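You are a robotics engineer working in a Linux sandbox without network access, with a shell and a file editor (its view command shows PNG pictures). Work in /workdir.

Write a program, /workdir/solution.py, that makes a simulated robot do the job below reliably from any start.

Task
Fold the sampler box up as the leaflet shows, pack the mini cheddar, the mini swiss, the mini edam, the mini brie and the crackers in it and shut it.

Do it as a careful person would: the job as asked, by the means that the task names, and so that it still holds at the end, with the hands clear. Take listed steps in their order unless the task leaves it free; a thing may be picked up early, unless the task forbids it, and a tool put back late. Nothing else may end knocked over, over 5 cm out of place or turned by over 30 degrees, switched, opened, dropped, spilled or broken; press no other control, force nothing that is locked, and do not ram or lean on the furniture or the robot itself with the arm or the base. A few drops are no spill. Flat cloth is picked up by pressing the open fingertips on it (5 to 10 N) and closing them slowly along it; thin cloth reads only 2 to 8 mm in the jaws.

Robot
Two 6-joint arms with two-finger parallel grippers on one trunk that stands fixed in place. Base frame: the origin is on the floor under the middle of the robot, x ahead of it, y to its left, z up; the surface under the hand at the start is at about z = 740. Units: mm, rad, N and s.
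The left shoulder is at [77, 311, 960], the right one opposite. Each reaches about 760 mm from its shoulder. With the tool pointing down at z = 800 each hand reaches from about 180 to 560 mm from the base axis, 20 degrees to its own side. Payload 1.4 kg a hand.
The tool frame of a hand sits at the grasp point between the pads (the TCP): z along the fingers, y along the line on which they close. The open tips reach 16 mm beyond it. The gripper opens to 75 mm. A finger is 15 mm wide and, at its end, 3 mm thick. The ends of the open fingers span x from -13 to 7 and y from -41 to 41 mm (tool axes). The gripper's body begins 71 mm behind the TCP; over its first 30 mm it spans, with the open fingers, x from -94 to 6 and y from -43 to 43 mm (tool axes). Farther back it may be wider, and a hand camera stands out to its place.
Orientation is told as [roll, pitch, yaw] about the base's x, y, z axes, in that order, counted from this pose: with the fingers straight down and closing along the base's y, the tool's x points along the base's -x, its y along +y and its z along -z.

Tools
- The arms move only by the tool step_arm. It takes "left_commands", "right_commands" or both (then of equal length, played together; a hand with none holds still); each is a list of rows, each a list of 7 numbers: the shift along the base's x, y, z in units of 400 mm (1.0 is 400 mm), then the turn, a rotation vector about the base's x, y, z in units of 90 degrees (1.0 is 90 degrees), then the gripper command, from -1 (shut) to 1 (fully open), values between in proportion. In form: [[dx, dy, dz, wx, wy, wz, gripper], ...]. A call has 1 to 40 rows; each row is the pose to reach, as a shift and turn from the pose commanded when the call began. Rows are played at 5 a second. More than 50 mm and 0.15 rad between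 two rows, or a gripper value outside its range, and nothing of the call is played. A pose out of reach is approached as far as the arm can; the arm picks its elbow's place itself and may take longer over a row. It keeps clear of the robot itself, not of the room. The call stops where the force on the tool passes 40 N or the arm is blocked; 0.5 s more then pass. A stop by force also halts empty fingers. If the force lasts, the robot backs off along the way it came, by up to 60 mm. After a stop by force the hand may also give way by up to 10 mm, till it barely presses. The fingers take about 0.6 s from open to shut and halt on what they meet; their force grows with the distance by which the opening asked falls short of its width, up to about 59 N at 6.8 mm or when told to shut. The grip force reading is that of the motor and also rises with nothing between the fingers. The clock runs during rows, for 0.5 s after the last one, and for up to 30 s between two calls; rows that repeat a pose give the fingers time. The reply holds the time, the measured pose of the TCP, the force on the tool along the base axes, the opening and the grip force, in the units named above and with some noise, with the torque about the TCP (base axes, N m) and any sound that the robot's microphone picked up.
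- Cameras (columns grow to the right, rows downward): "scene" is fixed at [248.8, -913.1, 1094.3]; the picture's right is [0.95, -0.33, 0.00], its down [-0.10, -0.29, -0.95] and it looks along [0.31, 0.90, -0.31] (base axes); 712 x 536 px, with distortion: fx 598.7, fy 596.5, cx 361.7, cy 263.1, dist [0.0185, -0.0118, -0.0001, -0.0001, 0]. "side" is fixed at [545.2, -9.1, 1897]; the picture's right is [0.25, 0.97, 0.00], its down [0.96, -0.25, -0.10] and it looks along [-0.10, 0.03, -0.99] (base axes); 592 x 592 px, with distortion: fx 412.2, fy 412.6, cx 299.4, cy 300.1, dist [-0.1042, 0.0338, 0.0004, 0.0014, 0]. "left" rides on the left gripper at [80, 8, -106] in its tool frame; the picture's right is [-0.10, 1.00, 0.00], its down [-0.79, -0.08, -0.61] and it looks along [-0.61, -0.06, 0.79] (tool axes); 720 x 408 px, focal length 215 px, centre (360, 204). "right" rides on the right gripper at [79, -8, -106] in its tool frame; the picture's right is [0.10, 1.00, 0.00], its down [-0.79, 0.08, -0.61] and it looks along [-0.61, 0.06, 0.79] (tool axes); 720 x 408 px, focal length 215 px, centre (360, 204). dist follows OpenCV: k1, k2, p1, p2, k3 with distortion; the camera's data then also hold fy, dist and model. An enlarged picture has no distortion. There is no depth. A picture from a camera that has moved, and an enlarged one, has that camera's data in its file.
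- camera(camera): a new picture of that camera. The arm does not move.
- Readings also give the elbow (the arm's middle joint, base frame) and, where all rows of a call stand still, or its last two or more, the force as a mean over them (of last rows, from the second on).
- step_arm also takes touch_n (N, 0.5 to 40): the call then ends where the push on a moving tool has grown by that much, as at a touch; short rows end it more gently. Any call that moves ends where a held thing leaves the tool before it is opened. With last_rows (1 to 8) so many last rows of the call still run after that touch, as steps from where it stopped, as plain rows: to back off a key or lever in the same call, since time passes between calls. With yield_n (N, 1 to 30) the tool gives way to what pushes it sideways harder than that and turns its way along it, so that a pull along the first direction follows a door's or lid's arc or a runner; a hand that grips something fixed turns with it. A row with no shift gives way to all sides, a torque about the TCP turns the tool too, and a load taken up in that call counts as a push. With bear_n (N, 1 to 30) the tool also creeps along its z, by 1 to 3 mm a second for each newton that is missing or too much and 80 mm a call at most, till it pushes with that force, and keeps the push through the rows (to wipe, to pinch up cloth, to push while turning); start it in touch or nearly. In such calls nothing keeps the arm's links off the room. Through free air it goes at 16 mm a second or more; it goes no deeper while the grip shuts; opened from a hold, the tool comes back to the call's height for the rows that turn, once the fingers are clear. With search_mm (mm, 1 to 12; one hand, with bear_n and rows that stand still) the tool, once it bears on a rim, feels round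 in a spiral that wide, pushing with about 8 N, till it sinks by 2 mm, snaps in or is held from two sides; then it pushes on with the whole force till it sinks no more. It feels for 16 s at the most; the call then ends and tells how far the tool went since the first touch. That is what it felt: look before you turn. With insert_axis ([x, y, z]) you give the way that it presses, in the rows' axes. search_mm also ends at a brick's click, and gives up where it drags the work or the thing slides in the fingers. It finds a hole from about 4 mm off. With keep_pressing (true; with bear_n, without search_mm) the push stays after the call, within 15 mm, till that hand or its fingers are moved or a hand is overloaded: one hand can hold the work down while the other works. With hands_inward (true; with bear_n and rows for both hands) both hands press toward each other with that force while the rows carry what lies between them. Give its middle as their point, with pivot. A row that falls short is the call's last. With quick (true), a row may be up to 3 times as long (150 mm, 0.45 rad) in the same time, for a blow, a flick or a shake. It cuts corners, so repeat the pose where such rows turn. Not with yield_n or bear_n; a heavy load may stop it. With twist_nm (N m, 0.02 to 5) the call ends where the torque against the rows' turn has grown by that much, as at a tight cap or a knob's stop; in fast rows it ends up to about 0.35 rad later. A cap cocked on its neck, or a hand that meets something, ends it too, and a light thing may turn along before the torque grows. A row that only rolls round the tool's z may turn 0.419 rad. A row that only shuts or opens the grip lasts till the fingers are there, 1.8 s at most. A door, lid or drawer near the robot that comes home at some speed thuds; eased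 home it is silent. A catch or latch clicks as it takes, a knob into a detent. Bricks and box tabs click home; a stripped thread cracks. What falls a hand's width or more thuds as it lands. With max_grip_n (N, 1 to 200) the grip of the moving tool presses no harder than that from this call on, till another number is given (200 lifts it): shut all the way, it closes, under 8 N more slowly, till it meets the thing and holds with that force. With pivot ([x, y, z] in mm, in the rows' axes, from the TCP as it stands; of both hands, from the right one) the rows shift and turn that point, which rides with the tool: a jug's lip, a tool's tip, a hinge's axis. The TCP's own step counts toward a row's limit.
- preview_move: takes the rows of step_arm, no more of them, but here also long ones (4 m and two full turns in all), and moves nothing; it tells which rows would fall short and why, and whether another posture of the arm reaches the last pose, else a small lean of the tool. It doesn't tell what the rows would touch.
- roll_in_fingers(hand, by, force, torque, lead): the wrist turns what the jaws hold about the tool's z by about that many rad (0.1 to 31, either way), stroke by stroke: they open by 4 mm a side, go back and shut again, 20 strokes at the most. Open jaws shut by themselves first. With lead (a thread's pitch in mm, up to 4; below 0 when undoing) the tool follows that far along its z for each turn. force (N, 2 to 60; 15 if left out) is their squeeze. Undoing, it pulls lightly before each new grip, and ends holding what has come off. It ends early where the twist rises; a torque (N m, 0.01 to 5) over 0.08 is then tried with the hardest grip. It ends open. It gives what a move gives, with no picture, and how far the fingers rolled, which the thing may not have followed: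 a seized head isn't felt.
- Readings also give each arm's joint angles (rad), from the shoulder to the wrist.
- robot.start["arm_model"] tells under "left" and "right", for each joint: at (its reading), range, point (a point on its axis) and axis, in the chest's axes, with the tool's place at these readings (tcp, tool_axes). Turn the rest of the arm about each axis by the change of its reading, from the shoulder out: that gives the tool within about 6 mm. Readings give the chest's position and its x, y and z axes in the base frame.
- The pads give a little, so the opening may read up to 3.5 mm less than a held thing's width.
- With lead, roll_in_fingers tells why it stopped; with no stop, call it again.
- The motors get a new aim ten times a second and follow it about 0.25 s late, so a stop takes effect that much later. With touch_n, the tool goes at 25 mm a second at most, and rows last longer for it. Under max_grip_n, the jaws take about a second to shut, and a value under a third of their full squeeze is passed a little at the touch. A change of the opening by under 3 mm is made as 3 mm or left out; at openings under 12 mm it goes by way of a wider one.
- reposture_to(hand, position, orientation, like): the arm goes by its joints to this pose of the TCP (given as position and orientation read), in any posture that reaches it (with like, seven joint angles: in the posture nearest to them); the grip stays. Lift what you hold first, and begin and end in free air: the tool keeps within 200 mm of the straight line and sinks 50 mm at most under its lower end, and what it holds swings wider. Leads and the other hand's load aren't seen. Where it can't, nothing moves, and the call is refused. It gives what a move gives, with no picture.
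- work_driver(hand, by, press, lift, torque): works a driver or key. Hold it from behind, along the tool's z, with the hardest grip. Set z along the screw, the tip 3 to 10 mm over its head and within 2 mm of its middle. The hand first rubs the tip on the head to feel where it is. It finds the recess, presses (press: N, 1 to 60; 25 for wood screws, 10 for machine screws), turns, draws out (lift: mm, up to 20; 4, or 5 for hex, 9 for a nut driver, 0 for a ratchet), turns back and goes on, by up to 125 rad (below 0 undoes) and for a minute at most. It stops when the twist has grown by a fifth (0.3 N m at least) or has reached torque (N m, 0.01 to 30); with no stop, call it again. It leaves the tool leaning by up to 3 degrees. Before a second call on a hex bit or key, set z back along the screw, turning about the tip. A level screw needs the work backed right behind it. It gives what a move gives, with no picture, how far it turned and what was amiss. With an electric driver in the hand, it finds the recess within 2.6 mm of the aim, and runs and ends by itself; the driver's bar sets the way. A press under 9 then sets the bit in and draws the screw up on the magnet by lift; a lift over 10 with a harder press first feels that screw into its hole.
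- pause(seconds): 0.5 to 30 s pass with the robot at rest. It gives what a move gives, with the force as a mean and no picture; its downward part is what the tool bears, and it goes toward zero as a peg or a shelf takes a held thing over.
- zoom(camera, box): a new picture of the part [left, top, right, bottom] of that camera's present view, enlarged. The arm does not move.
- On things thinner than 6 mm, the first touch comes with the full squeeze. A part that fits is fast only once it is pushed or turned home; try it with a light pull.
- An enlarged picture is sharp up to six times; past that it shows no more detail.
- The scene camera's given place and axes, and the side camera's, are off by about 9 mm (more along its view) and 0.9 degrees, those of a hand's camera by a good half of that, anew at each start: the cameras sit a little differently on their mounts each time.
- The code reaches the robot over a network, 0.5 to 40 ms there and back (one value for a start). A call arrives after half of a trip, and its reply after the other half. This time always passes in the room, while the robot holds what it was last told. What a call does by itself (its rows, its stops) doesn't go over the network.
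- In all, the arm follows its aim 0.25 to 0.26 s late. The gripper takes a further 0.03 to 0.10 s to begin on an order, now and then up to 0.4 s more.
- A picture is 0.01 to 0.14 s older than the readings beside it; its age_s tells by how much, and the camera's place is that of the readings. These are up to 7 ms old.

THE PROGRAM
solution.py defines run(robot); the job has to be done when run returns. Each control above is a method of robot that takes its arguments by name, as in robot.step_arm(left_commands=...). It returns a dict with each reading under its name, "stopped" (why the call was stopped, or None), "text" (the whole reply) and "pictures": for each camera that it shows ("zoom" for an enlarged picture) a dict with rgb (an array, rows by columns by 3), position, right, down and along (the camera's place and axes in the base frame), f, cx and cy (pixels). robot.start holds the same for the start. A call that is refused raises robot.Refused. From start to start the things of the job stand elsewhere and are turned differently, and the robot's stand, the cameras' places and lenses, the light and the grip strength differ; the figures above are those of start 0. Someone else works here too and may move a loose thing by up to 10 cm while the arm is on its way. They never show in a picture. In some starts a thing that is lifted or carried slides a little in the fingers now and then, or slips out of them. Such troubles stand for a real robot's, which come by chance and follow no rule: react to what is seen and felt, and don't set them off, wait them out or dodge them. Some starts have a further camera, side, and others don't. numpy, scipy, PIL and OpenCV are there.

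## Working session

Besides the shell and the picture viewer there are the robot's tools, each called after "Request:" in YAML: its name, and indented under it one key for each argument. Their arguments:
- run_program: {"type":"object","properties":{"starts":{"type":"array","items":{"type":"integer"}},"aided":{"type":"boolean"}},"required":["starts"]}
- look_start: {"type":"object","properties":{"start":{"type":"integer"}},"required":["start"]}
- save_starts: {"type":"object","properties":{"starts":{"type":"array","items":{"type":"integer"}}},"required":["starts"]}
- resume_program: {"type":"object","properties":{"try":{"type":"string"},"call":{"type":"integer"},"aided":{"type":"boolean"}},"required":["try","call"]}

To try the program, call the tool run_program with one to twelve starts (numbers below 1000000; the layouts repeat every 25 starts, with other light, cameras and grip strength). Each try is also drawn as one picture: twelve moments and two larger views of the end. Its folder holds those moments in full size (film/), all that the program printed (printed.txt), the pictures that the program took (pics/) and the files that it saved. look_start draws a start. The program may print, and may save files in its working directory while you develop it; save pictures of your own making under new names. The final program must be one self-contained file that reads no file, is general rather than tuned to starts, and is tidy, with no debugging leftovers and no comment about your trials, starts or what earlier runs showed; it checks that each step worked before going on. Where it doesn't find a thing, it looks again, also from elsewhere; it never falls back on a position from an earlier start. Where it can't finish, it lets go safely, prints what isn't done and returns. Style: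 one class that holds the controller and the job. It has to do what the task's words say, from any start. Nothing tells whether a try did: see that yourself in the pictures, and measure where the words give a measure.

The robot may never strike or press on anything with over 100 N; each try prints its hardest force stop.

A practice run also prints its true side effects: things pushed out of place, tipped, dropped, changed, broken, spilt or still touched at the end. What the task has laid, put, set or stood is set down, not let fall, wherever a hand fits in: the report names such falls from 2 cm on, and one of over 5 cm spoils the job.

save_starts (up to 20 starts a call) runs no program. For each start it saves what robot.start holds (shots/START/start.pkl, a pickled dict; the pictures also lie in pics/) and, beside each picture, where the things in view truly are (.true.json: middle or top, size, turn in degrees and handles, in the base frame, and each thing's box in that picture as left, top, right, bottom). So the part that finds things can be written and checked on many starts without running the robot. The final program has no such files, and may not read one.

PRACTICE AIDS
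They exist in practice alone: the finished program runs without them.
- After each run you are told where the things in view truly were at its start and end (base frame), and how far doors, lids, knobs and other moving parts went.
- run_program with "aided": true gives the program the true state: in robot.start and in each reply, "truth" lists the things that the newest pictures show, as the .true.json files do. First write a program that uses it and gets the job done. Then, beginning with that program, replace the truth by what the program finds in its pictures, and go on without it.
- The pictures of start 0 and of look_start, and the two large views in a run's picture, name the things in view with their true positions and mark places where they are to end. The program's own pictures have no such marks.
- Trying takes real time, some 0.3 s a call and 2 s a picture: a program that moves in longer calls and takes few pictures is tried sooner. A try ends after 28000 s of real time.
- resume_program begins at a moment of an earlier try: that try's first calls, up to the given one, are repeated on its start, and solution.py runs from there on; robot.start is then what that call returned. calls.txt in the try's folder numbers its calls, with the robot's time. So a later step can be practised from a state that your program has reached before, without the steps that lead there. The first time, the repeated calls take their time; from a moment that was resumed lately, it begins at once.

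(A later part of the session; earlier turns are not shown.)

```bash
cd /workdir && cat src/planner.py src/sight.py
```

```text
from rig import *


class Planner(Rig):
    # ---- planning

    def frames(self, **angles):
        return panel_frames(self.place, {**self.angles, **angles})

    def spot(self, name, x, y, z=0.0, **angles):
        R, t = self.frames(**angles)[name]
        return t + apply(R, vec(x, y, z))

    def outward(self, name):
        """The way out from a panel's crease when it lies flat."""
        return frame_at(self.place)[0] @ PANELS[name].out

    def obstacles(self, but=None, margin=1.0):
        return self.furniture + [block for name, place in self.items.items() if name not in (but, self.carrying)
                                 for block in item_blocks(name, place, margin)]

    def options(self, h, family, choices, touched=(), pressed=(), blocks=None, keep=40, leeway=7):
        """The best strokes of a family, over all combinations of its choices ({name: {value: cost}}).

        The fingertips may meet the touched panels, and the whole hand the pressed ones."""
        index = np.indices([len(values) for values in choices.values()]).reshape(len(choices), -1)
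        if not index.size:
            return []
        picks = {name: np.reshape(list(values), (len(values), -1))[i].astype(float) for (name, values), i in zip(choices.items(), index)}
        costs = sum(np.array(list(values.values()))[i] for values, i in zip(choices.values(), index))
        for old in self.shunned:
            if old.hand == h and old.pick.keys() == picks.keys():
                costs = costs + 1.5 * np.mean([(values == old.pick[name]).all(1) for name, values in picks.items()], 0) ** 2
        keys, arm = family(**picks), self.arms[h]

        def gathered(name, *shape):
            return np.stack([np.broadcast_to(getattr(k, name), (len(costs), *shape)) for k in keys], 1)

        R, gap = gathered("R", 3, 3), gathered("gap", 1)
        p = gathered("tip", 3) - apply(R, gathered("offset", 3))
        q, room = inverse(arm, p, R)
        leads = push_offsets(arm, q, gathered("push", 6))
        sent, costs = q + leads - arm.offset, costs + 2 * np.abs(leads).max((1, 2))
        smooth = np.abs(np.diff(q, axis=1)).max((1, 2)) < 1
        margin = np.where(smooth, np.minimum(room, joint_room(arm, sent) + 0.05).min(1) / 0.12, -1)
        live = np.flatnonzero(margin > 0)
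        live = live[np.argsort(costs[live] - merit(margin[live]))][:6 * keep]
        if not len(live):
            return []
        room = chest_room(arm_balls(self.nominal[h], sent[live])).min(1) * 4 / 22
        blocks = self.obstacles() if blocks is None else blocks
        for i, k in enumerate(keys):
            centres, radii = hand_balls(p[live, i], R[live, i], gap[live, i])
            room = np.minimum(room, (centres[..., 2] - radii - TABLE)[:, ~IS_TIP].min(1))
            low, high = centres.min(0) - radii[:, None] - 10, centres.max(0) + radii[:, None] + 10
            panels = [(panel_block(name, frame), name in touched)
                      for name, frame in self.frames(**key_row(k, live).angles).items() if name not in pressed]
            for block, touch in panels + [(block, False) for block in blocks]:
                middle, size = np.atleast_2d(block[1]), np.abs(block[0]) @ block[2]
                near = ((low < (middle + size).max(0)) & (high > (middle - size).min(0))).all(1) & ~(IS_TIP & touch)
                if near.any():
                    room = np.minimum(room, block_room(block, centres[:, near], radii[near]).min(1) + leeway * touch)
        margin[live] = np.minimum(margin[live], room / 4)
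        return [SimpleNamespace(hand=h, keys=[key_row(k, i) for k in keys], q=q[i], sent=sent[i], margin=margin[i], cost=costs[i],
                                pick={name: values[i].squeeze()[()] for name, values in picks.items()})
                for i in live[np.argsort(costs[live] - merit(margin[live]))][:keep] if margin[i] > 0]

    def swept(self, keys):
        """Blocks that fill the room which the panels pass through during a stroke."""
        last, blocks = self.frames(), []
        for k in keys:
            for name, frame in self.frames(**k.angles).items():
                if np.abs(frame[0] - last[name][0]).max() > 0.15:
                    R, middle, half = panel_block(name, frame)
                    blocks.append((R, middle, half + 4))
                    last[name] = frame
        return blocks

    def best_pair(self, movers, holders, cost=None, during=slice(None)):
        """The stroke and the other hand's hold that go best together."""
        best = plan_of()
        if not movers or not holders:
            return best
        models = {"q": self.arms, "sent": self.nominal}
        held = {name: arm_balls(arms[holders[0].hand], np.array([getattr(o, name)[-1] for o in holders])) for name, arms in models.items()}
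        for mover in movers:
            margin = np.minimum(mover.margin, [o.margin for o in holders])
            costs = mover.cost + np.array([o.cost + (cost(mover, o) if cost else 0) for o in holders])
            live = np.flatnonzero(merit(margin) - costs > best.score)
            if len(live):
                for name, spare in (("q", 0), ("sent", 25)):
                    q, (centres, radii) = getattr(mover, name)[during], held[name]
                    some = q[np.linspace(0, len(q) - 1, 5).astype(int)]
                    room = apart(arm_balls(models[name][mover.hand], some), (centres[live, None], radii)).min(1)
                    margin[live] = np.minimum(margin[live], (room - spare) / 22)
                i = live[(merit(margin) - costs)[live].argmax()]
                best = best_plan([best, plan_of([mover, holders[i]], margin[i], costs[i])])
        return best

    def transit_room(self, h, q, gap):
        """Free room of postures (..., 6) from the table, the box, other things, the chest and the other arm."""
        arm, other = self.arms[h], OTHER[h]
        links, (p, R) = arm_balls(arm, q), forward(arm, q)[:2]
        centres, radii = hand_balls(p, R, gap)
        centres, radii = np.concatenate([centres, links[0][..., 3:13, :]], -2), np.r_[radii, links[1][3:13] - 12]
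        if self.carrying:
            centres, radii = np.concatenate([centres, (p + 5 * R[..., 2])[..., None, :]], -2), np.r_[radii, 38]
        room = np.minimum((centres[..., 2] - radii).min(-1) - TABLE - 10, chest_room(links) + 8)
        for posture, spare in ((self.joints(other), 0), (self.command[other] + self.arms[other].offset, 25)):
            room = np.minimum(room, apart(links, arm_balls(self.arms[other], posture)) - spare)
        for block in self.obstacles() + [panel_block(name, frame) for name, frame in self.frames().items()]:
            low = (centres[..., 2] - radii).min(-1) < block[1][2] + np.abs(block[0][2]) @ block[2] + 25
            room[low] = np.minimum(room[low], block_room(block, centres[low], radii).min(-1))
        return room

    def way_to(self, h, goal, gap):
        """Joint angles that lead to a posture through free air, round about where the straight way is too tight."""
        start, limits = self.joints(h), self.arms[h].range
        u = np.linspace(0, 1, 12)[:, None]
        ends = self.transit_room(h, np.array([start, goal]), gap)
        need = np.minimum(25, np.minimum(ends[0] - 3 + np.linspace(0, 120, 24), ends[1] - 3 + np.linspace(120, 0, 24)))
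        best = (-np.inf, None)
        for scatter in (0, 0.15, 0.3, 0.5, 0.8):
            count = 40 if scatter else 1
            drift = self.chance.normal(0, scatter, (count, 6)) + scatter * np.array([0, -0.8, 0.5, 0, 0, 0])
            vias = np.clip(start + self.chance.uniform(0.2, 0.8, (count, 1)) * (goal - start) + drift, limits[:, 0] + 0.1, limits[:, 1] - 0.1)
            ways = np.concatenate([start + u * (vias[:, None] - start), vias[:, None] + u * (goal - vias[:, None])], 1)
            score = np.minimum((self.transit_room(h, ways, gap) - need).min(1), 0) - norm(drift)
            best = max(best, (score.max(), vias[score.argmax()]), key=lambda b: b[0])
            if best[0] > -2.5:
                break
        self.tightest = best[0]
        return np.vstack([self.joint_line(h, start, best[1]), self.joint_line(h, best[1], goal)])

    def travel(self, h, goal, gap=None, hold=0):
        gap, self.arms[h].stand = self.opening[h] if gap is None else gap, self.stands[h]
        path = self.way_to(h, goal, max(gap, self.opening[h]))
        self.pushes[h], self.trim[h] = np.zeros(6), np.zeros(6)
        self.play({h: (self.commands_for(h, path), gap)}, hold)
        if hold:
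            self.learn(h, self.read_joints(h) - (goal - path[-min(len(path), 4)]), unloaded=True)

    def parked(self, h):
        """A posture beside the work, from which the hand's camera sees it and which hides it from no other."""
        side = np.sign(self.arms[h].points[0][1])
        return inverse(self.nominal[h], vec(280, 390 * side, TABLE + 280), hand_axes(ACROSS, 7 * side, 33, skew=-18 * side))[0]

    def stand_by(self, *hands):
        for h in hands or HANDS:
            if np.abs(self.joints(h) - self.parked(h)).max() > 0.08:
                self.travel(h, self.parked(h), hold=1)
            if h in self.adrift and not hands:
                self.anchor(h)

    def withdraw(self, h, *shifts, gap=None):
        """Take the push off a hand and move it straight by the shifts."""
        p, R = self.pose(h)
        self.trim[h] = np.zeros(6)
        here = key(p + R[:, 2] * TIP, R, self.opening[h], step=14)
        opened = changed(here, opening=here.gap if gap is None else gap)
        self.follow({h: [here]}, 1)
        self.follow({h: [opened] * (1 if gap is None else 3) + [raised(opened, 0, shift) for shift in np.cumsum(shifts, 0)]})
from strokes import *


class Sight(Strokes):
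    # ---- calibration

    def survey(self):
        """Find the blank, and from it the joints' offsets and the cameras' true places."""
        for _ in range(4):
            self.find_blank()
            before = self.sight_blank(self.fixed[-1])
            sightings = []
            for h in HANDS:
                for q in self.survey_postures(h):
                    with suppress(Setback):
                        self.travel(h, q, 75.0, 2)
                        sightings.append((h, self.joints(h) - self.arms[h].offset, self.sight_blank(h, close=False)))
                self.stand_by(h)
            after = self.sight_blank(self.fixed[-1])
            origin = frame_at(self.place)[1]
            if before and after and norm((origin - before.t) @ before.R - (origin - after.t) @ after.R) < 2.5:
                if self.calibrate_arms([sighting for sighting in sightings if sighting[2]]):
                    break
        else:
            raise Setback("the cameras could not be calibrated")
        for name in self.fixed:
            fit = self.sight_blank(name)
            if fit:
                self.mounts[name] = (fit.R, fit.t)
        self.find_furniture()

    def find_blank(self):
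        for h in HANDS:
            self.play({h: (self.commands_for(h, self.joint_line(h, self.joints(h), self.parked(h))), 75.0)}, 1)
        self.place, match = locate_blank([self.look(name) for name in self.fixed])
        if match < 0.5:
            self.place, match = locate_blank([self.look(name) for name in self.cameras])
        for name in self.cameras:
            self.gains[name] = self.gains.get(name, 1.0) * colour_gains(*self.look(name), self.place)
        self.find_furniture()

    def find_furniture(self):
        names = self.fixed if len(self.fixed) > 1 else self.cameras
        self.table, leaflet = locate_furniture([self.view(name) for name in names], self.place)
        self.furniture = [] if leaflet is None else [leaflet_block(leaflet)]

    def survey_postures(self, h, count=7, n=3000):
        """Varied postures from which the hand's camera sees much of the blank."""
        axes, origin = frame_at(self.place)
        side, draw = np.sign(self.arms[h].points[0][1]), partial(self.chance.uniform, size=(n, 1))
        p = vec(draw(260, 500), side * draw(-40, 260), TABLE + draw(80, 170))
        R = turn(vec(draw(-0.5, 0.5), draw(-0.5, 0.5), 0)) @ turn(draw(-3, 3) * UP) @ DOWN
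        q, room = inverse(self.arms[h], p, R)
        eye = p + R @ self.mounts[h][1]
        x, y, z = np.moveaxis((origin + FLAT_POINTS[::6] @ axes.T - eye[:, None]) @ (R @ self.mounts[h][0]), -1, 0)
        seen = ((abs(x) < 1.55 * z) & (y > -0.85 * z) & (y < np.where(abs(x) < 0.8 * z, -0.05, 0.85) * z)).mean(1)
        options = q[(room > 0.15) & (eye[:, 2] > TABLE + 130) & (seen > 0.45)]
        options = options[self.transit_room(h, options, 75.0) > 40]
        chosen = [options.mean(0)]
        for _ in range(count):
            chosen.append(options[norm((options[:, None] - np.array(chosen)) * [1.5, 1, 1, 1.3, 1.5, 0.6]).min(1).argmax()])
        return sorted(chosen[1:], key=lambda q: q[5])

    def sight_blank(self, name, close=True):
        """Where a camera must be for the flat blank to lie at its supposed place."""
        axes, origin = frame_at(self.place)
        picture, pose = self.look(name, origin + FLAT_POINTS @ axes.T if close else None, 30)
        seen, _ = locate_blank([(picture, pose)], near=self.place)
        fit = fit_camera_to_blank(picture, pose, seen)
        if fit:
            spin = axes @ frame_at(seen)[0].T
            both = np.kron(np.eye(2), spin)
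            return changed(fit, R=spin @ fit.R, t=spin @ (fit.t - frame_at(seen)[1]) + origin, information=both @ fit.information @ both.T)

    def calibrate_arms(self, sightings):
        """Fit the blank's place, the joints' offsets, the stands and the cameras' mounts; odd sightings are left out."""
        origin = frame_at(self.place)[1]
        scatter = np.diag([0.4 ** 2] * 3 + [rad(0.15) ** 2] * 3)
        scales = np.r_[40, 40, rad(4), np.tile(np.r_[rad([0.7, 1.3, 1.0, 2, 1.5, 2.5]), 3, 3, 3, rad([0.35] * 3), 7, 3, 3, rad([0.2, 0.4])], 2)]

        def unpack(x, h):
            own, foot = x[3 + 17 * HANDS.index(h):][:17], self.arms[h].points[0]
            lean = turn(vec(own[15], own[16] + STAND_LEAN, 0))
            return (changed(self.arms[h], offset=own[:6], stand=(lean, foot + own[12:15] - lean @ foot)),
                    (turn(own[9:12]) @ self.mounts[h][0], self.mounts[h][1] + own[6:9]))

        def misfit(scaled):
            x, out = scaled * scales, [scaled]
            spin, models = turn(UP * x[2]), {h: unpack(x, h) for h in HANDS}
            for (h, q, fit), root in zip(sightings, roots):
                arm, (R, t) = models[h]
                p, tool = forward(arm, q + arm.offset)[:2]
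                seen = spin @ (fit.t - origin) + origin + x[:3] * LEVEL
                out.append(root @ np.r_[p + tool @ t - seen, turn_of(tool @ R @ (spin @ fit.R).T)])
            return np.concatenate(out)

        while all(sum(sighting[0] == h for sighting in sightings) >= 4 for h in HANDS):
            roots = [np.linalg.cholesky(np.linalg.inv(scatter + 4 * np.linalg.inv(fit.information))).T for _, _, fit in sightings]
            result = least_squares(misfit, np.zeros(len(scales)), loss="soft_l1", f_scale=2.0)
            self.errors = errors = norm(result.fun[len(scales):].reshape(-1, 6))
            if errors.max() < 7:
                x = result.x * scales
                self.place = self.place + x[:3]
                for h in HANDS:
                    self.arms[h], self.mounts[h] = unpack(x, h)
                    self.stands[h] = self.arms[h].stand
                return True
            del sightings[errors.argmax()]
        return False

    # ---- watching

    def view(self, name, points=None):
        picture, pose = self.look(name, points)
        return changed(study(picture, pose, norm(pose[1] - frame_at(self.place)[1])), loose=name in HANDS)

    def view_of_goods(self, name, weight=1.0):
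        view, balls = self.view(name), [arm_balls(self.arms[h], self.joints(h)) for h in HANDS]
        hidden = hidden_by(view, [np.concatenate(part) for part in zip(*balls)], self.furniture)
        return changed(view, goods=item_evidence(view, self.frames(), hidden), weight=weight)

    def box_corners(self, margin=25.0):
        points = np.vstack([t + np.c_[PANELS[name].outline, np.zeros(len(PANELS[name].outline))] @ R.T for name, (R, t) in self.frames().items()])
        return np.vstack([points + margin * shift for shift in (AHEAD, -AHEAD, ACROSS, -ACROSS, UP)])

    def is_shut(self):
        return self.angles["back"] > 84 and self.angles["lid"] > 84

    def observe(self):
        """Stand by and see where the box and the goods are, and how far each crease is folded."""
        self.stand_by()
        self.find_box()
        if not self.is_shut():
            self.find_goods()

    def find_box(self):
        for _ in range(3):
            guess, views = self.place, [self.view(name, self.box_corners()) for name in self.cameras]
            self.place, self.angles = meaning(track_box(views, state_of(guess, self.angles)))
            if norm(self.place - guess) < 20:
                break
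        if self.latched():
            self.angles.update(dict.fromkeys(EARS[:2], 90.0))

    def outlooks(self):
        """More and more views of the table: first from where the cameras are, then from a hand that goes looking."""
        yield [self.view_of_goods(name) for name in self.fixed]
        yield [self.view_of_goods(h, 0.4) for h in HANDS]
        for h, bearing in product(HANDS, (-25, 50)):
            foot = self.arms[h].points[0]
            heading = bearing * np.sign(foot[1])
            point = foot * LEVEL + 370 * turn(UP * rad(heading))[:, 0] + (TABLE + 215) * UP
            self.travel(h, inverse(self.arms[h], point, hand_axes(ACROSS, pitch=20, skew=heading))[0], 75.0, 1)
            yield [self.view_of_goods(name, 0.7) for name in (h, *self.fixed)]

    def find_goods(self):
        """An item that is hidden stays where it was last seen."""
        views = []
        for more in self.outlooks():
            views += more
            found = locate_items(views, self.items, self.table)
            if all(score > 0.8 for _, score in found.values()):
                break
        self.items = {name: place for name, (place, score) in found.items() if score > 0.5 or name in self.items and score > 0}
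        self.stand_by()

    def confirm(self, h, tip, item=None):
        """See with a hand's own camera that its work is in place, and correct the arm's model by the little that it seems off."""
        if item:
            old = self.items[item]
            place, score = fit_item([self.view_of_goods(h)], item, old)
            turns, pivot = len(ITEMS[item].turns), frame_at(old)[1]
            shift, spin = (place - old) * LEVEL, UP * wrapped(turns * (place[2] - old[2])) / turns
            if score < 0.3 or norm(shift) > 14 or norm(spin) > rad(12):
                raise Moved(f"the {item} has moved")
        else:
            pivot, (shift, spin, match) = tip, fit_to_box(self.view(h), state_of(self.place, self.angles), tip, self.chance)
            if match < 0.15 or norm(shift) > 10:
                raise Moved("the box has moved")
            shift, spin = shift / 2, spin / 2
        back, (R, t) = turn(-spin), self.arms[h].stand
        self.arms[h].stand = (back @ R, back @ (t - shift - pivot) + pivot)
```

```bash
cd /workdir && sed -n 1,230p src/strokes.py
```

```text
from planner import *

# Panels that begin flat on the table: their length, and the stretch of their crease where the fingers fit.
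FLAT_FOLDS = {"side": (53.3, (-80, 80)), "wing": (45.0, (220, 312)), "flap": (44.5, (-65, 65)), "inner": (51.3, (-22, 22))}
CREASE_MOMENT = 265.0
LIFT_TOP = 48.0
CREASED = 105.0
# Rolling the front wall: its angle, the inner wall's angle to it, the finger's reach along that, the push inward and down.
# At the end the tabs scrape along the floor, so the fingers go down to them.
ROLLING = [(0, 0, 30, 0, 0), (48, 76, 30, 3, 2), (60, 82, 30, 3, 2), (72, 80, 30, 4, 1), (82, 75, 31, 5, 1), (90, 72, 33, 6, 1),
           (90, 85, 35, 4, 3), (90, 100, 37, 2, 5), (90, 112, 38, 2, 5), (90, 125, 40, 2, 6), (90, 137, 44, 3, 7), (90, 147, 49, 3, 7),
           (90, 155, 53, 3, 5), (90, 164, 51, 3, 0), (90, 172, 49, 3, -2)]
FLIPS, PITCHES = spread((1, -1)), (-15, 0, 15, 30)
GRIPS = {(flip, pitch): 0.015 * abs(pitch) for flip in FLIPS for pitch in (-30, -15, 0, 15, 28, 38, 47)}


class Strokes(Planner):
    # ---- strokes on the box

    def crease(self, name, along=0.0):
        """A point on a crease, the way out along the unfolded panel and the way that the panel folds."""
        panel = PANELS[name]
        R, t = self.frames()[panel.parent]
        return t + apply(R, panel.point + np.abs(panel.axis) * along), R @ panel.out, R[:, 2]

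    def edge_key(self, name, edge, angles, R, gap, touch, force, depth, clear=0.0, step=6.0, slope=0.0):
        """The finger, reaching depth past a point on a panel's edge, pushes on its outer face."""
        axes, origin = self.frames(**angles)[name]
        normal, radial = axes[..., 2], axes @ PANELS[name].out
        across, corner = np.cross(radial, normal), origin + apply(axes, edge - UP * CARD / 2)
        down = apply(turn(across * rad(-slope)), unit(R[..., 2] - across * dot(R[..., 2], across)))
        by_tip = dot(down, normal) > 0
        down, facing = np.where(by_tip, -radial, down), np.where(by_tip, normal, np.cross(down, across))
        slant = np.maximum(np.arccos(np.clip(dot(facing, normal), -1, 1)) - rad(25), 0)
        return key(corner + depth * down - clear * facing, R, gap, force * (normal - np.tan(slant) * radial), step, touch, angles)

    def pin_options(self, h, panel, spots, blocks, force=24.0):
        """The open fingers hold a panel down on the table."""
        def family(spot, heading, pitch):
            R, point = hand_axes(AHEAD, pitch=pitch, skew=heading), self.spot(panel, spot[:, :1], spot[:, 1:], 2.5)
            on = key(point, R, 65, touch=(low_corner(pitch), 0))
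            return [raised(on, 65), raised(on, 6), raised(on, -1, step=4), key(point, R, 65, -force * UP, touch=(low_corner(pitch), 0))]

        spots = {spot: cost for spot, cost in spots.items() if self.spot(panel, *spot)[0] > self.table[0][0] + 40}
        choices = {"spot": spots, "heading": spread(range(0, 360, 24)), "pitch": spread(PITCHES, 0.008)}
        flat = [name for name, (axes, _) in self.frames().items() if name in ("base", "lid", "back", "front", "top") and axes[2, 2] > 0.99]
        return self.options(h, family, choices, flat, blocks=self.obstacles() + blocks, keep=200)

    def pinned(self, strokes, panel, spots, cost=None):
        """The best stroke of either hand, with the other hand holding a panel down."""
        plans = []
        for h in HANDS:
            options = strokes(h)
            plans.append(self.best_pair(options, options and self.pin_options(OTHER[h], panel, spots, self.swept(options[0].keys)), cost))
        return best_plan(plans)

    def lift_options(self, h, name):
        """One fingertip holds the card down by a crease, the other nips the panel's edge and lifts it, twice."""
        length, stretch = FLAT_FOLDS[name.strip("+-")]
        (_, out, up), inside, wide = self.crease(name), 12.0, length + 22

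        def reach(angle):
            outward, upward = inside + length * cos(angle) + 0.5 * sin(angle), length * sin(angle) - 0.5 * cos(angle) - 2.5
            return outward * out + upward * up, np.degrees(np.arctan2(upward, outward))

        def family(along, flip, pitch):
            inner = self.crease(name, along)[0] - inside * out + 2.5 * up

            def pose(angle, lift, force, outer_force, gap=None, since=0, **more):
                span, slope = reach(angle)
                R = hand_axes(out, reach(since)[1] - reach(0)[1] - slope + self.overlean * (outer_force > 0), pitch, flip)
                return key(inner + lift * up, R, gap or norm(span), -(force + outer_force) * up, touch=(low_corner(pitch), -flip),
                           angles={name: angle}, couple=np.cross(span, -outer_force * up), **more)

            def nip(since, angles):
                return ([pose(0, 0, 22, 5, wide), pose(0, 0, 22, 5, opening=0)]
                        + [pose(a, 0, 28, -ramp(a, since, since + 15) * CREASE_MOMENT / length, since=since, opening=0) for a in angles]
                        + [pose(angles[-1] / 2, 0, 15, 0, since=since, opening=0), pose(angles[-1] / 2, 0, 4, 0, wide, since)])

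            return ([pose(0, 65, 0, 0, wide), pose(0, 6, 0, 0, wide, step=10), pose(0, -2, 0, 0, wide, step=3)]
                    + nip(0, (1.5, 3, 5, 7, 9, 12, 15, 18, 22)) + nip(6, np.r_[8, 10, 13, 17, np.linspace(22, LIFT_TOP, 5)])
                    + [pose(LIFT_TOP / 2, 65, 0, 0, wide, 6, step=18)])

        def cost(along):
            """The inner finger needs the table under it, and the outer one must not catch on the table's edge."""
            hinge, edge = self.crease(name, along)[0][0], self.table[0][0]
            caught = hinge + (length + 18) * out[0] < edge < hinge + length * out[0] + 6
            return 0.001 * abs(along) + 2.5 * caught + 5 * (hinge - inside * out[0] < edge + 8)

        choices = {"along": {along: cost(along) for along in np.linspace(*stretch, 5)}, "flip": FLIPS, "pitch": spread(PITCHES, 0.03)}
        return self.options(h, family, choices, (name, PANELS[name].parent, "front"))

    def plan_lift(self, name):
        return self.plan_alone(lambda h: self.lift_options(h, name))

    def fold_options(self, h, name, top):
        """A pad under a lifted edge pushes the panel over to top degrees and eases it back."""
        length, stretch = FLAT_FOLDS[name.strip("+-")]
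        panel, start, out = PANELS[name], self.angles[name], self.outward(name)

        def need(angle):
            """The force that the crease takes, and more where a side's ears meet the floor."""
            return 5.2 * ramp(angle, start, start + 12) + (name in SIDES) * (0.8 * (angle > 60) + 0.45 * max(angle - 131, 0))

        def family(along, flip, skew, lean, pitch):
            edge = panel.point + np.abs(panel.axis) * along + length * panel.out
            depth = np.clip((length * sin(start) - 2) / cos(lean), 4, 10)

            def pose(angle, force, **more):
                R = hand_axes(out, lean + (np.clip(lean, 0, 12) - lean) * ramp(angle, 60, 130), pitch, flip, skew)
                return self.edge_key(name, edge, {name: angle}, R, 75 - 33 * ramp(angle, 45, 90), (low_corner(pitch), flip), force,
                                     depth + (10 - depth) * ramp(angle + lean, 75, 100), **more)

            near = raised(pose(start, 0, clear=9), 9 * sin(lean), out * (2 + depth * sin(np.maximum(lean, 0))), 10)
            away = pose(rest_angle(top) - 3, 0, clear=10, step=10)
            angles = np.maximum.accumulate([start + 6, start + 14, 40, 55, 70, *np.linspace(90, top, 6)])
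            return ([raised(near, 65), near, pose(start, 0, step=4)] + [pose(angle, need(angle)) for angle in angles]
                    + [pose(0.85 * top, 3, step=10), pose(0.7 * top, 1.5, step=10), away, raised(away, 45)])

        choices = {"along": spread(np.linspace(*stretch, 5), 0.001), "flip": FLIPS, "skew": spread((-15, 0, 15), 0.06),
                   "lean": spread((-5, 5, 15, 28), 0.03, 28), "pitch": spread(PITCHES, 0.012)}
        return self.options(h, family, choices, (name,))

    def plan_fold(self, name, top):
        panel = PANELS[name]
        middle, along = ACROSS * 251 * (panel.parent == "lid"), np.abs(panel.axis)
        spots = {tuple((middle + a * panel.out + b * along)[:2]): 0.002 * (10 - a) for a in (-55, -20, 10) for b in (-70, -35, 0, 35, 70)}
        return self.pinned(lambda h: self.fold_options(h, name, top), panel.parent, spots,
                           lambda stroke, pin: 0.5 * ((stroke.pick["along"] - along[:2] @ pin.pick["spot"]) / 90) ** 2)

    def ear_options(self, h, name, top):
        """One finger sweeps an ear inward; the other, outside the wall, pinches it on to top degrees."""
        side = PANELS[name].parent
        sx, sy, out = PANELS[side].out[0], PANELS[name].out[1], self.outward(side)
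        rest, first = self.angles[side], self.angles[name]

        def family(lean, pitch, flip, skew):
            R = hand_axes(out, lean, pitch, flip, skew)
            corner = np.where(dot(R[..., 0], self.outward(name)) < 0, 5, np.minimum(0.4 * pitch - 18, -5))

            def pose(angle, wall, clear, force=0.0, step=6.0):
                angles = {name: angle, side: wall}
                point = self.spot(name, sx * (120 + 9 * ramp(angle, 10, 80)), sy * (148 - 16 * ramp(angle, 25, 95)), -CARD / 2 - clear, **angles)
                return key(point, R, 20 + 38 * ramp(angle, 0, 90), force * self.frames(**angles)[name][0][:, 2], step, (corner, -flip), angles)

            def pinch(angle, gap, **more):
                angles = {name: angle, side: 90 - lean}
                point = self.spot(side, sx * 129, sy * (98.2 - 34 * abs(cos(angle))), -CARD / 2, **angles)
                return key(point, R, gap, touch=(corner, flip), angles=angles, **more)

            near, away = pose(first, rest, 24, step=9), raised(pinch(120, 75), 0, 20 * out)
            sweep = np.maximum((first / 2 + 5, 15, 30, 45, 60, 80, 100, 120), first)
            return ([raised(near, 50), near, pose(first, rest, 9)]
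                    + [pose(angle, min(rest + 3, 88), np.interp(angle, [0, 90, 120], [9, 4, 0]), 1.2, 7) for angle in sweep]
                    + [pinch(125, 36), pinch(top, 2 * CARD + 34 * sin(top), opening=0), pinch(120, 40), away, raised(away, 50)])

        choices = {"lean": spread((-10, 0, 10, 20), 0.02, 15), "pitch": spread(PITCHES, 0.015), "flip": FLIPS, "skew": spread((-15, 0, 15), 0.04)}
        return self.options(h, family, choices, (name, side), leeway=9)

    def plan_ear(self, name, top):
        spots = {(x, PANELS[name].out[1] * y): 0.4 * ((y - 120) / 90) ** 2 for x in (-50, 0, 50) for y in (-20, 20, 60, 115)}
        return self.pinned(lambda h: self.ear_options(h, name, top), "base", spots)

    def raise_options(self, h):
        """The back of the shut fingers, under the inner wall's lifted edge, pushes the front wall up."""
        out, start = self.outward("front"), self.angles
        depth = np.clip(self.spot("inner", 0, -212.6, -CARD / 2)[2] - TABLE - 5, 3, 10)

        def family(along, flip, lean, pitch):
            def pose(front, bend, force, clear=0, step=10):
                angles = {"front": max(front, start["front"]), "top": start["top"] + bend, "inner": start["inner"] + bend}
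                return self.edge_key("inner", vec(along, -214, 0), angles, hand_axes(out, lean, pitch, flip), 0, (low_corner(pitch), -flip),
                                     force, depth + (21 - depth) * ramp(front, 5, 40), clear + 3, step, slope=-17)

            near, away = pose(0, 0, 0, clear=9), pose(32, 5, 0, clear=14)
            return ([raised(near, 65), near, pose(0, 0, 0, step=4)]
                    + [pose(front, min(front / 2, 7), 3 * ramp(front, 0, 10), step=8) for front in (5, 12, 25, 40, 60, 82)]
                    + [pose(55, 7, 0), away, raised(away, 45, 30 * out)])

        choices = {"along": spread((-50, -15, 15, 50), 0.004), "flip": FLIPS, "lean": spread((28, 35), 0.03, 35), "pitch": spread(PITCHES, 0.02)}
        return self.options(h, family, choices, pressed=ROLLED)

    def crease_options(self, h):
        """The pads clamp the inner wall together with the narrow top, so that the top's own crease has to give."""
        out, start = self.outward("front"), self.angles
        first = 90 - sum(start[name] for name in ROLLED)

        def family(along, flip, pitch):
            def pose(front, lean, gap, back=0.0, force=0.0, **more):
                R, angles = hand_axes(out, lean, pitch, flip), {"front": front, "top": 90 - lean - front, "inner": 0}
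                axes, origin = self.frames(front=front)["front"]
                return key(origin + apply(axes, vec(along, -154.7, 0)) + back * (cos(lean) * UP + sin(lean) * out), R, gap, -force * axes[:, 2],
                           touch=(low_corner(pitch) / 2, 0), angles=angles, couple=force * 50 * np.cross(out, UP), **more)

            front, rest = start["front"], 90 - 28 - rest_angle(CREASED)
            bends = [pose(front + u * (20 - front), first + u * (70 - CREASED - first), CARD, force=6 * (u > 0), opening=0) for u in np.linspace(0, 1, 6)]
            return ([pose(front, first, 44, 90), pose(front, first, 44, 25, step=12), pose(front, first, 24), *bends, pose(28, rest, CARD, opening=0),
                     pose(28, rest, 40, 6), pose(28, rest, 40, 85, step=15)])

        choices = {"along": spread((-40, -15, 15, 40), 0.002), "flip": FLIPS, "pitch": spread((-15, 0, 15), 0.04)}
        return self.options(h, family, choices, pressed=ROLLED)

    def roll_options(self, h):
        """One fingertip leads the inner wall, and rolls it over the ears once the other has stood the front wall up; both pinch it home."""
        out, start = self.outward("front"), self.angles

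        def family(along, flip, lean, pitch):
            def pose(front, over, reach, inward=0.0, down=0.0, clear=0.0, **more):
                front, over = max(front, start["front"]), max(over, start["top"] + start["inner"])
                angles = {"front": front, "top": min(0.7 * over, 80), "inner": over - min(0.7 * over, 80)}
                point = self.spot("inner", along, -161.3 - reach, -CARD / 2 - clear - 3 * max(cos(front + over - 60), 0), **angles)
                span = self.spot("front", along, -143, -CARD / 2 - clear, **angles) - point
                tilt = np.clip(np.degrees(np.arctan2(-span[..., 2:], dot(span, out))), 0, lean)
                gap = np.maximum(dot(span, out) / cos(tilt), -span[..., 2:] / np.maximum(sin(tilt), 0.01))
                return key(point, hand_axes(out, tilt, pitch, flip), np.minimum(gap, 72), -inward * out - down * UP,
                           touch=(low_corner(pitch), -flip), angles=angles, **more)

            def astride(height, gap=3 * CARD, force=0.0, **more):
                return key(self.spot("base", along, -98.3, height), hand_axes(out, 0, pitch, flip), gap, -force * UP,
                           touch=(low_corner(pitch), 0), angles=dict.fromkeys(ROLLED, 90), **more)

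            near = pose(0, 0, 30, clear=12, step=10)
            return ([raised(near, 50, 30 * out), near] + [pose(*row) for row in ROLLING]
                    + [astride(height, force=force, opening=0) for height, force in ((8, 0), (5, 12), (8, 0))]
                    + [astride(10, 36), astride(80, 36, step=15)])

        choices = {"along": spread((-50, -25, 0, 25, 50), 0.002), "flip": FLIPS, "lean": spread((35, 40, 45), 0.05, 45), "pitch": spread(PITCHES, 0.02)}
        return self.options(h, family, choices, ("base",), (*ROLLED, *EARS[:2]))

    def press_options(self, h):
```

```bash
cd /workdir && sed -n 230,420p src/strokes.py
```

```text
    def press_options(self, h):
        """The fingertips, set across the rolled wall's top, press its tabs home."""
        def family(along, flip, skew):
            point, R = self.spot("base", along, -95.0, 56), hand_axes(self.outward("side+"), flip=flip, skew=skew)
            on = key(point, R, 20, step=4)
            return [raised(on, 55), raised(on, 8), *(key(point, R, 20, -force * UP) for force in (4, 11, 18, 25, 31)), on, raised(on, 55)]

        choices = {"along": spread((-40, 0, 40), 0.003), "flip": FLIPS, "skew": spread((-12, 0, 12), 0.03)}
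        return self.options(h, family, choices, pressed=(*ROLLED, *EARS[:2]))

    def plan_alone(self, strokes):
        return best_alone(stroke for h in HANDS for stroke in strokes(h))

    def plan_front(self, strokes):
        spots = {(x, y): 0.004 * y for x in (-55, -25, 0, 25, 55) for y in (20, 40, 60)}
        return self.pinned(strokes, "base", spots, lambda stroke, pin: 0.5 * ((stroke.pick["along"] - pin.pick["spot"][0]) / 60) ** 2)

    def prop_options(self, h, wing):
        """A light grip on a wing bends the back wall up, with the lid; the wing turns between the pads."""
        out, hinge = self.outward(wing), frame_at(self.place)[0][:, 0]

        def family(flip, pitch, along):
            def pose(back, gap=3, **more):
                angles = {"back": back, "lid": min(back / 2, 8)}
                R = turn(hinge * rad(pitch * back / 60)) @ hand_axes(out, 90 - self.angles[wing], 0, flip)
                return key(self.spot(wing, PANELS[wing].out[0] * 117, along, **angles) + R[..., 2] * 4, R, gap, angles=angles, step=14, **more)

            first = max(self.angles["back"], 0)
            near, rest = pose(first, 36), pose(12, 36)
            return ([raised(near, 80), raised(near, 35), near] + [pose(max(back, first), opening=0) for back in (0, 10, 25, 42, 60, 35, 12)]
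                    + [rest, raised(rest, 50)])

        return self.options(h, family, {"flip": FLIPS, "pitch": spread((0, 15, 30), 0.005), "along": spread((240, 270, 300), 0.002, 300)}, pressed=WINGS)

    def plan_prop(self):
        spots = {(x, y): -0.002 * y for x in (-50, 0, 50) for y in (-55, -30, 0)}
        return self.pinned(lambda h: [stroke for wing in WINGS for stroke in self.prop_options(h, wing)], "base", spots)

    def swing_options(self, h, top, release):
        """A pad under the lid's end swings the back wall upright and the lid on to top degrees."""
        out, back, lid = self.outward("back"), self.angles["back"], self.angles["lid"]

        def family(along, flip, skew, lean, pitch):
            R = hand_axes(out, lean, pitch, flip, skew)

            def pose(back, lid, clear=0.0):
                return self.edge_key("lid", vec(along, 349, 0), {"back": back, "lid": lid}, R, 75, (low_corner(pitch), flip), 0,
                                     15 + 10 * ramp(back, 15, 40), clear, 14)

            near, away = pose(back, lid, 15), pose(34, rest_angle(top) - 3, 25)
            return ([raised(near, 50, 40 * out), near] + [pose(back + u * (91 - back), lid + u * 12) for u in np.linspace(0, 1, 6)]
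                    + [pose(91, angle) for angle in np.linspace(lid + 12, top, 7)[1:]]
                    + release * [pose(70, (top + rest_angle(top)) / 2), away, raised(away, 30, 20 * out)])

        choices = {"along": spread((-62, -30, 0, 30, 62), 0.002), "flip": FLIPS, "skew": spread((-20, 0, 20), 0.02),
                   "lean": spread((35, 45, 55), 0.01, 45), "pitch": spread((-20, 0, 20, 40), 0.01)}
        return self.options(h, family, choices, ("lid", "flap"))

    def plan_swing(self):
        spots = {(x, y): -0.002 * y for x in (-50, 0, 50) for y in (-70, -50)}
        return self.pinned(lambda h: self.swing_options(h, 13, True), "base", spots)

    def tuck_options(self, h):
        """One fingertip takes over the half-shut lid, the other folds the flap in; the first then presses the lid home."""
        out, rest = self.outward("front"), self.angles["flap"]

        def family(along, flip, pitch, slant):
            def on_lid(lid, flap, behind, slant, clear=0.0, force=0.0, step=6.0):
                angles = {"back": 90, "lid": lid, "flap": flap}
                return key(self.spot("lid", along, 347.5 - behind, -CARD / 2 - clear, **angles), hand_axes(out, slant + lid - 90, pitch, flip),
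                           75, -force * UP, step, (low_corner(pitch), -flip), angles)

            def on_flap(lid, flap, reach, force, clear):
                angles = {"back": 90, "lid": lid, "flap": flap}
                gap = np.minimum((reach * sin(flap) + CARD / 2 + clear) / sin(slant), 75)
                return key(self.spot("flap", along, 347.5 + reach, -CARD / 2, **angles), hand_axes(out, slant + lid - 90, pitch, flip), gap,
                           force * self.frames(**angles)["flap"][0][:, 2], 5, (low_corner(pitch), flip), angles)

            near, home = on_lid(58, rest, 20, 60, 12), on_lid(91, 90, 40, 18, force=7)
            return [raised(near, 45, 15 * out), near, on_lid(62, rest, 20, 56, step=4),
                    on_flap(63, rest, 36, 0, 0), on_flap(64, (rest + 110) / 2, 33, 3, 2), on_flap(66, 110, 30, 4.5, 4),
                    on_flap(73, 110, 30, 4.5, 4), on_flap(79, 106, 28, 4, 2),
                    on_lid(80, 97, 40, 18), on_lid(86, 95, 40, 18, force=3), home, pushing(home, 0), raised(pushing(home, 0), 55)]

        choices = {"along": spread((-50, -25, 0, 25, 50), 0.003), "flip": FLIPS, "slant": spread((36, 45), 0.02, 36),
                   "pitch": spread((-30, *PITCHES), 0.01)}
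        return self.options(h, family, choices, ("lid", "flap"), ROLLED)

    def brace_options(self, h, wall, along):
        """The shut fingers stand against the upright front or back wall."""
        out, angles = self.outward(wall), {"back": 90, "lid": 60}
        point = self.spot(wall, along, PANELS[wall].out[1] * 141, -CARD / 2 - 3, **angles)

        def family(tilt, spin, skew):
            R = hand_axes(out, tilt, skew=skew) @ turn(UP * rad(spin))
            near = key(point + 14 * out, R, 0, step=12, angles=angles)
            return [raised(near, 55, 35 * out), near] + [key(point, R, 0, -force * out, 4, angles=angles) for force in (0, 7)]

        choices = {"tilt": spread((28, 38, 48, 58), 0.01, 38), "spin": spread(range(0, 360, 45)), "skew": spread((-25, 0, 25), 0.01)}
        return self.options(h, family, choices, (wall, "lid"), (*SIDES, *EARS, "top", "inner"))

    def plan_shut(self):
        rear = "right" if self.outward("back")[1] < 0 else "left"
        takeover = self.best_pair(self.tuck_options(OTHER[rear]), self.swing_options(rear, 58, False), during=slice(3))
        if not takeover.strokes:
            return takeover
        tuck, swing = takeover.strokes
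        pairs = [self.best_pair([stroke], self.brace_options(OTHER[stroke.hand], wall, stroke.pick["along"]))
                 for stroke, wall in ((swing, "front"), (tuck, "back"))]
        return changed(min(takeover, *pairs, key=lambda pair: pair.score), strokes=[*pairs[0].strokes, *pairs[1].strokes])

    def shift_options(self, h, wall, places):
        """The fingers take an upright wall and slide the box through places."""
        panel, thickness = PANELS[wall], 9 if wall == "front" else CARD

        def family(along, flip, pitch):
            def astride(place, gap, **more):
                there = self.supposing(place=place)
                R, t = there.frames()[wall]
                point = t + apply(R, panel.point + np.abs(panel.axis) * along + 33 * panel.out + UP * (thickness - CARD) / 2)
                return key(point, hand_axes(there.outward(wall), 90 - self.angles[wall], pitch, flip), gap, **more)

            first, last = astride(places[0], 40, step=12), astride(places[-1], 40)
            return ([raised(first, 60), raised(first, 30), first] + [astride(place, thickness, opening=0, step=10) for place in places]
                    + [last, raised(last, 60)])

        choices = {"along": spread((-40, 0, 40), 0.005, 0 if wall == "front" else 40), "flip": FLIPS, "pitch": spread(PITCHES, 0.01)}
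        return self.options(h, family, choices, pressed=PANELS)

    def standing_walls(self):
        return ["front"] if self.latched() else [side for side in SIDES if self.angles[side] > 65]

    def latched(self):
        return abs(self.angles["front"] - 90) < 7 and self.angles["top"] + self.angles["inner"] > 168

    def plan_shift(self, places):
        return best_alone(stroke for h in HANDS for wall in self.standing_walls() for stroke in self.shift_options(h, wall, places))

    def supposing(self, **fields):
        """A copy of the present knowledge with something changed, to plan with."""
        other = copy(self)
        vars(other).update(fields)
        return other

    # ---- strokes on the goods

    def grasp_options(self, h, name, places, grips=GRIPS, packed=False, keep=40):
        """The open hand comes down on an item at one of the places; in the box it has less room to spare."""
        item, (floor, height, spare, margin) = ITEMS[name], (CARD, 85, 8, -3) if packed else (0, 60, 24, 1)

        def family(place, grip):
            (axes, origin), flip, pitch = frame_at(place), grip[:, :1], grip[:, 1:]
            R, corner = hand_axes(axes[..., 1], 0, pitch, flip), low_corner(pitch)
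            point = origin + axes[..., 0] * item.grip + UP * (floor + 5) + R[..., 0] * (corner + 2) + R[..., 2] * LEVEL * 7 / cos(pitch)
            down = key(point, R, item.width + spare, step=10, touch=(corner, 0))
            return [raised(down, height), raised(down, 28, step=14), down]

        return self.options(h, family, {"place": places, "grip": grips}, ("base",), blocks=self.obstacles(name, margin), keep=keep)

    def graspable(self, h, name, places, grips=GRIPS):
        return {tuple(o.pick["place"]) for o in self.grasp_options(h, name, places, grips, keep=1000) if o.margin > 1}

    def plan_move(self, name, places, packed=False):
        """The best grasp and set-down, by either hand, that bring an item to one of the places ({place: cost})."""
        plans = []
        for h in HANDS:
            picks = {tuple(o.pick["grip"]): o for o in self.grasp_options(h, name, {tuple(self.items[name]): 0})}
            for put in self.grasp_options(h, name, places, {grip: o.cost - merit(min(o.margin, 1)) for grip, o in picks.items()}, packed):
                pick = picks[tuple(put.pick["grip"])]
                plans.append(plan_of([pick, put], min(pick.margin, put.margin), pick.cost + places[tuple(put.pick["place"])]))
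        return best_plan(plans)

    def fetch_options(self, h, name, goals):
        """The fingertips on an item's top slide it to one of the goals ({place: cost})."""
        axes, origin = frame_at(self.items[name])
        top = origin + axes[:, 0] * ITEMS[name].grip + UP * ITEM_HEIGHT
        inward = unit((self.arms[h].points[0] - top) * LEVEL)

        def family(goal, tilt, spin):
            R, way = hand_axes(inward, tilt) @ turn(UP * rad(spin)), frame_at(goal)[1] - origin
            near, last = key(top + 10 * UP, R, 0, step=12), key(top + way, R, 0)
            slide = [key(top + way * u, R, 0, 2 * (u > 0) * unit(way) - 4 * UP, 9) for u in np.linspace(0, 1, 4)]
            return [raised(near, 45, 15 * inward), near, key(top, R, 0, step=4), *slide, last, raised(last, 50)]

        choices = {"goal": goals, "tilt": spread((0, 12, 25, 35, 45, 55, 62, 69), 0.02, 12), "spin": spread(range(0, 360, 45))}
        return self.options(h, family, choices, blocks=self.obstacles(name))
```

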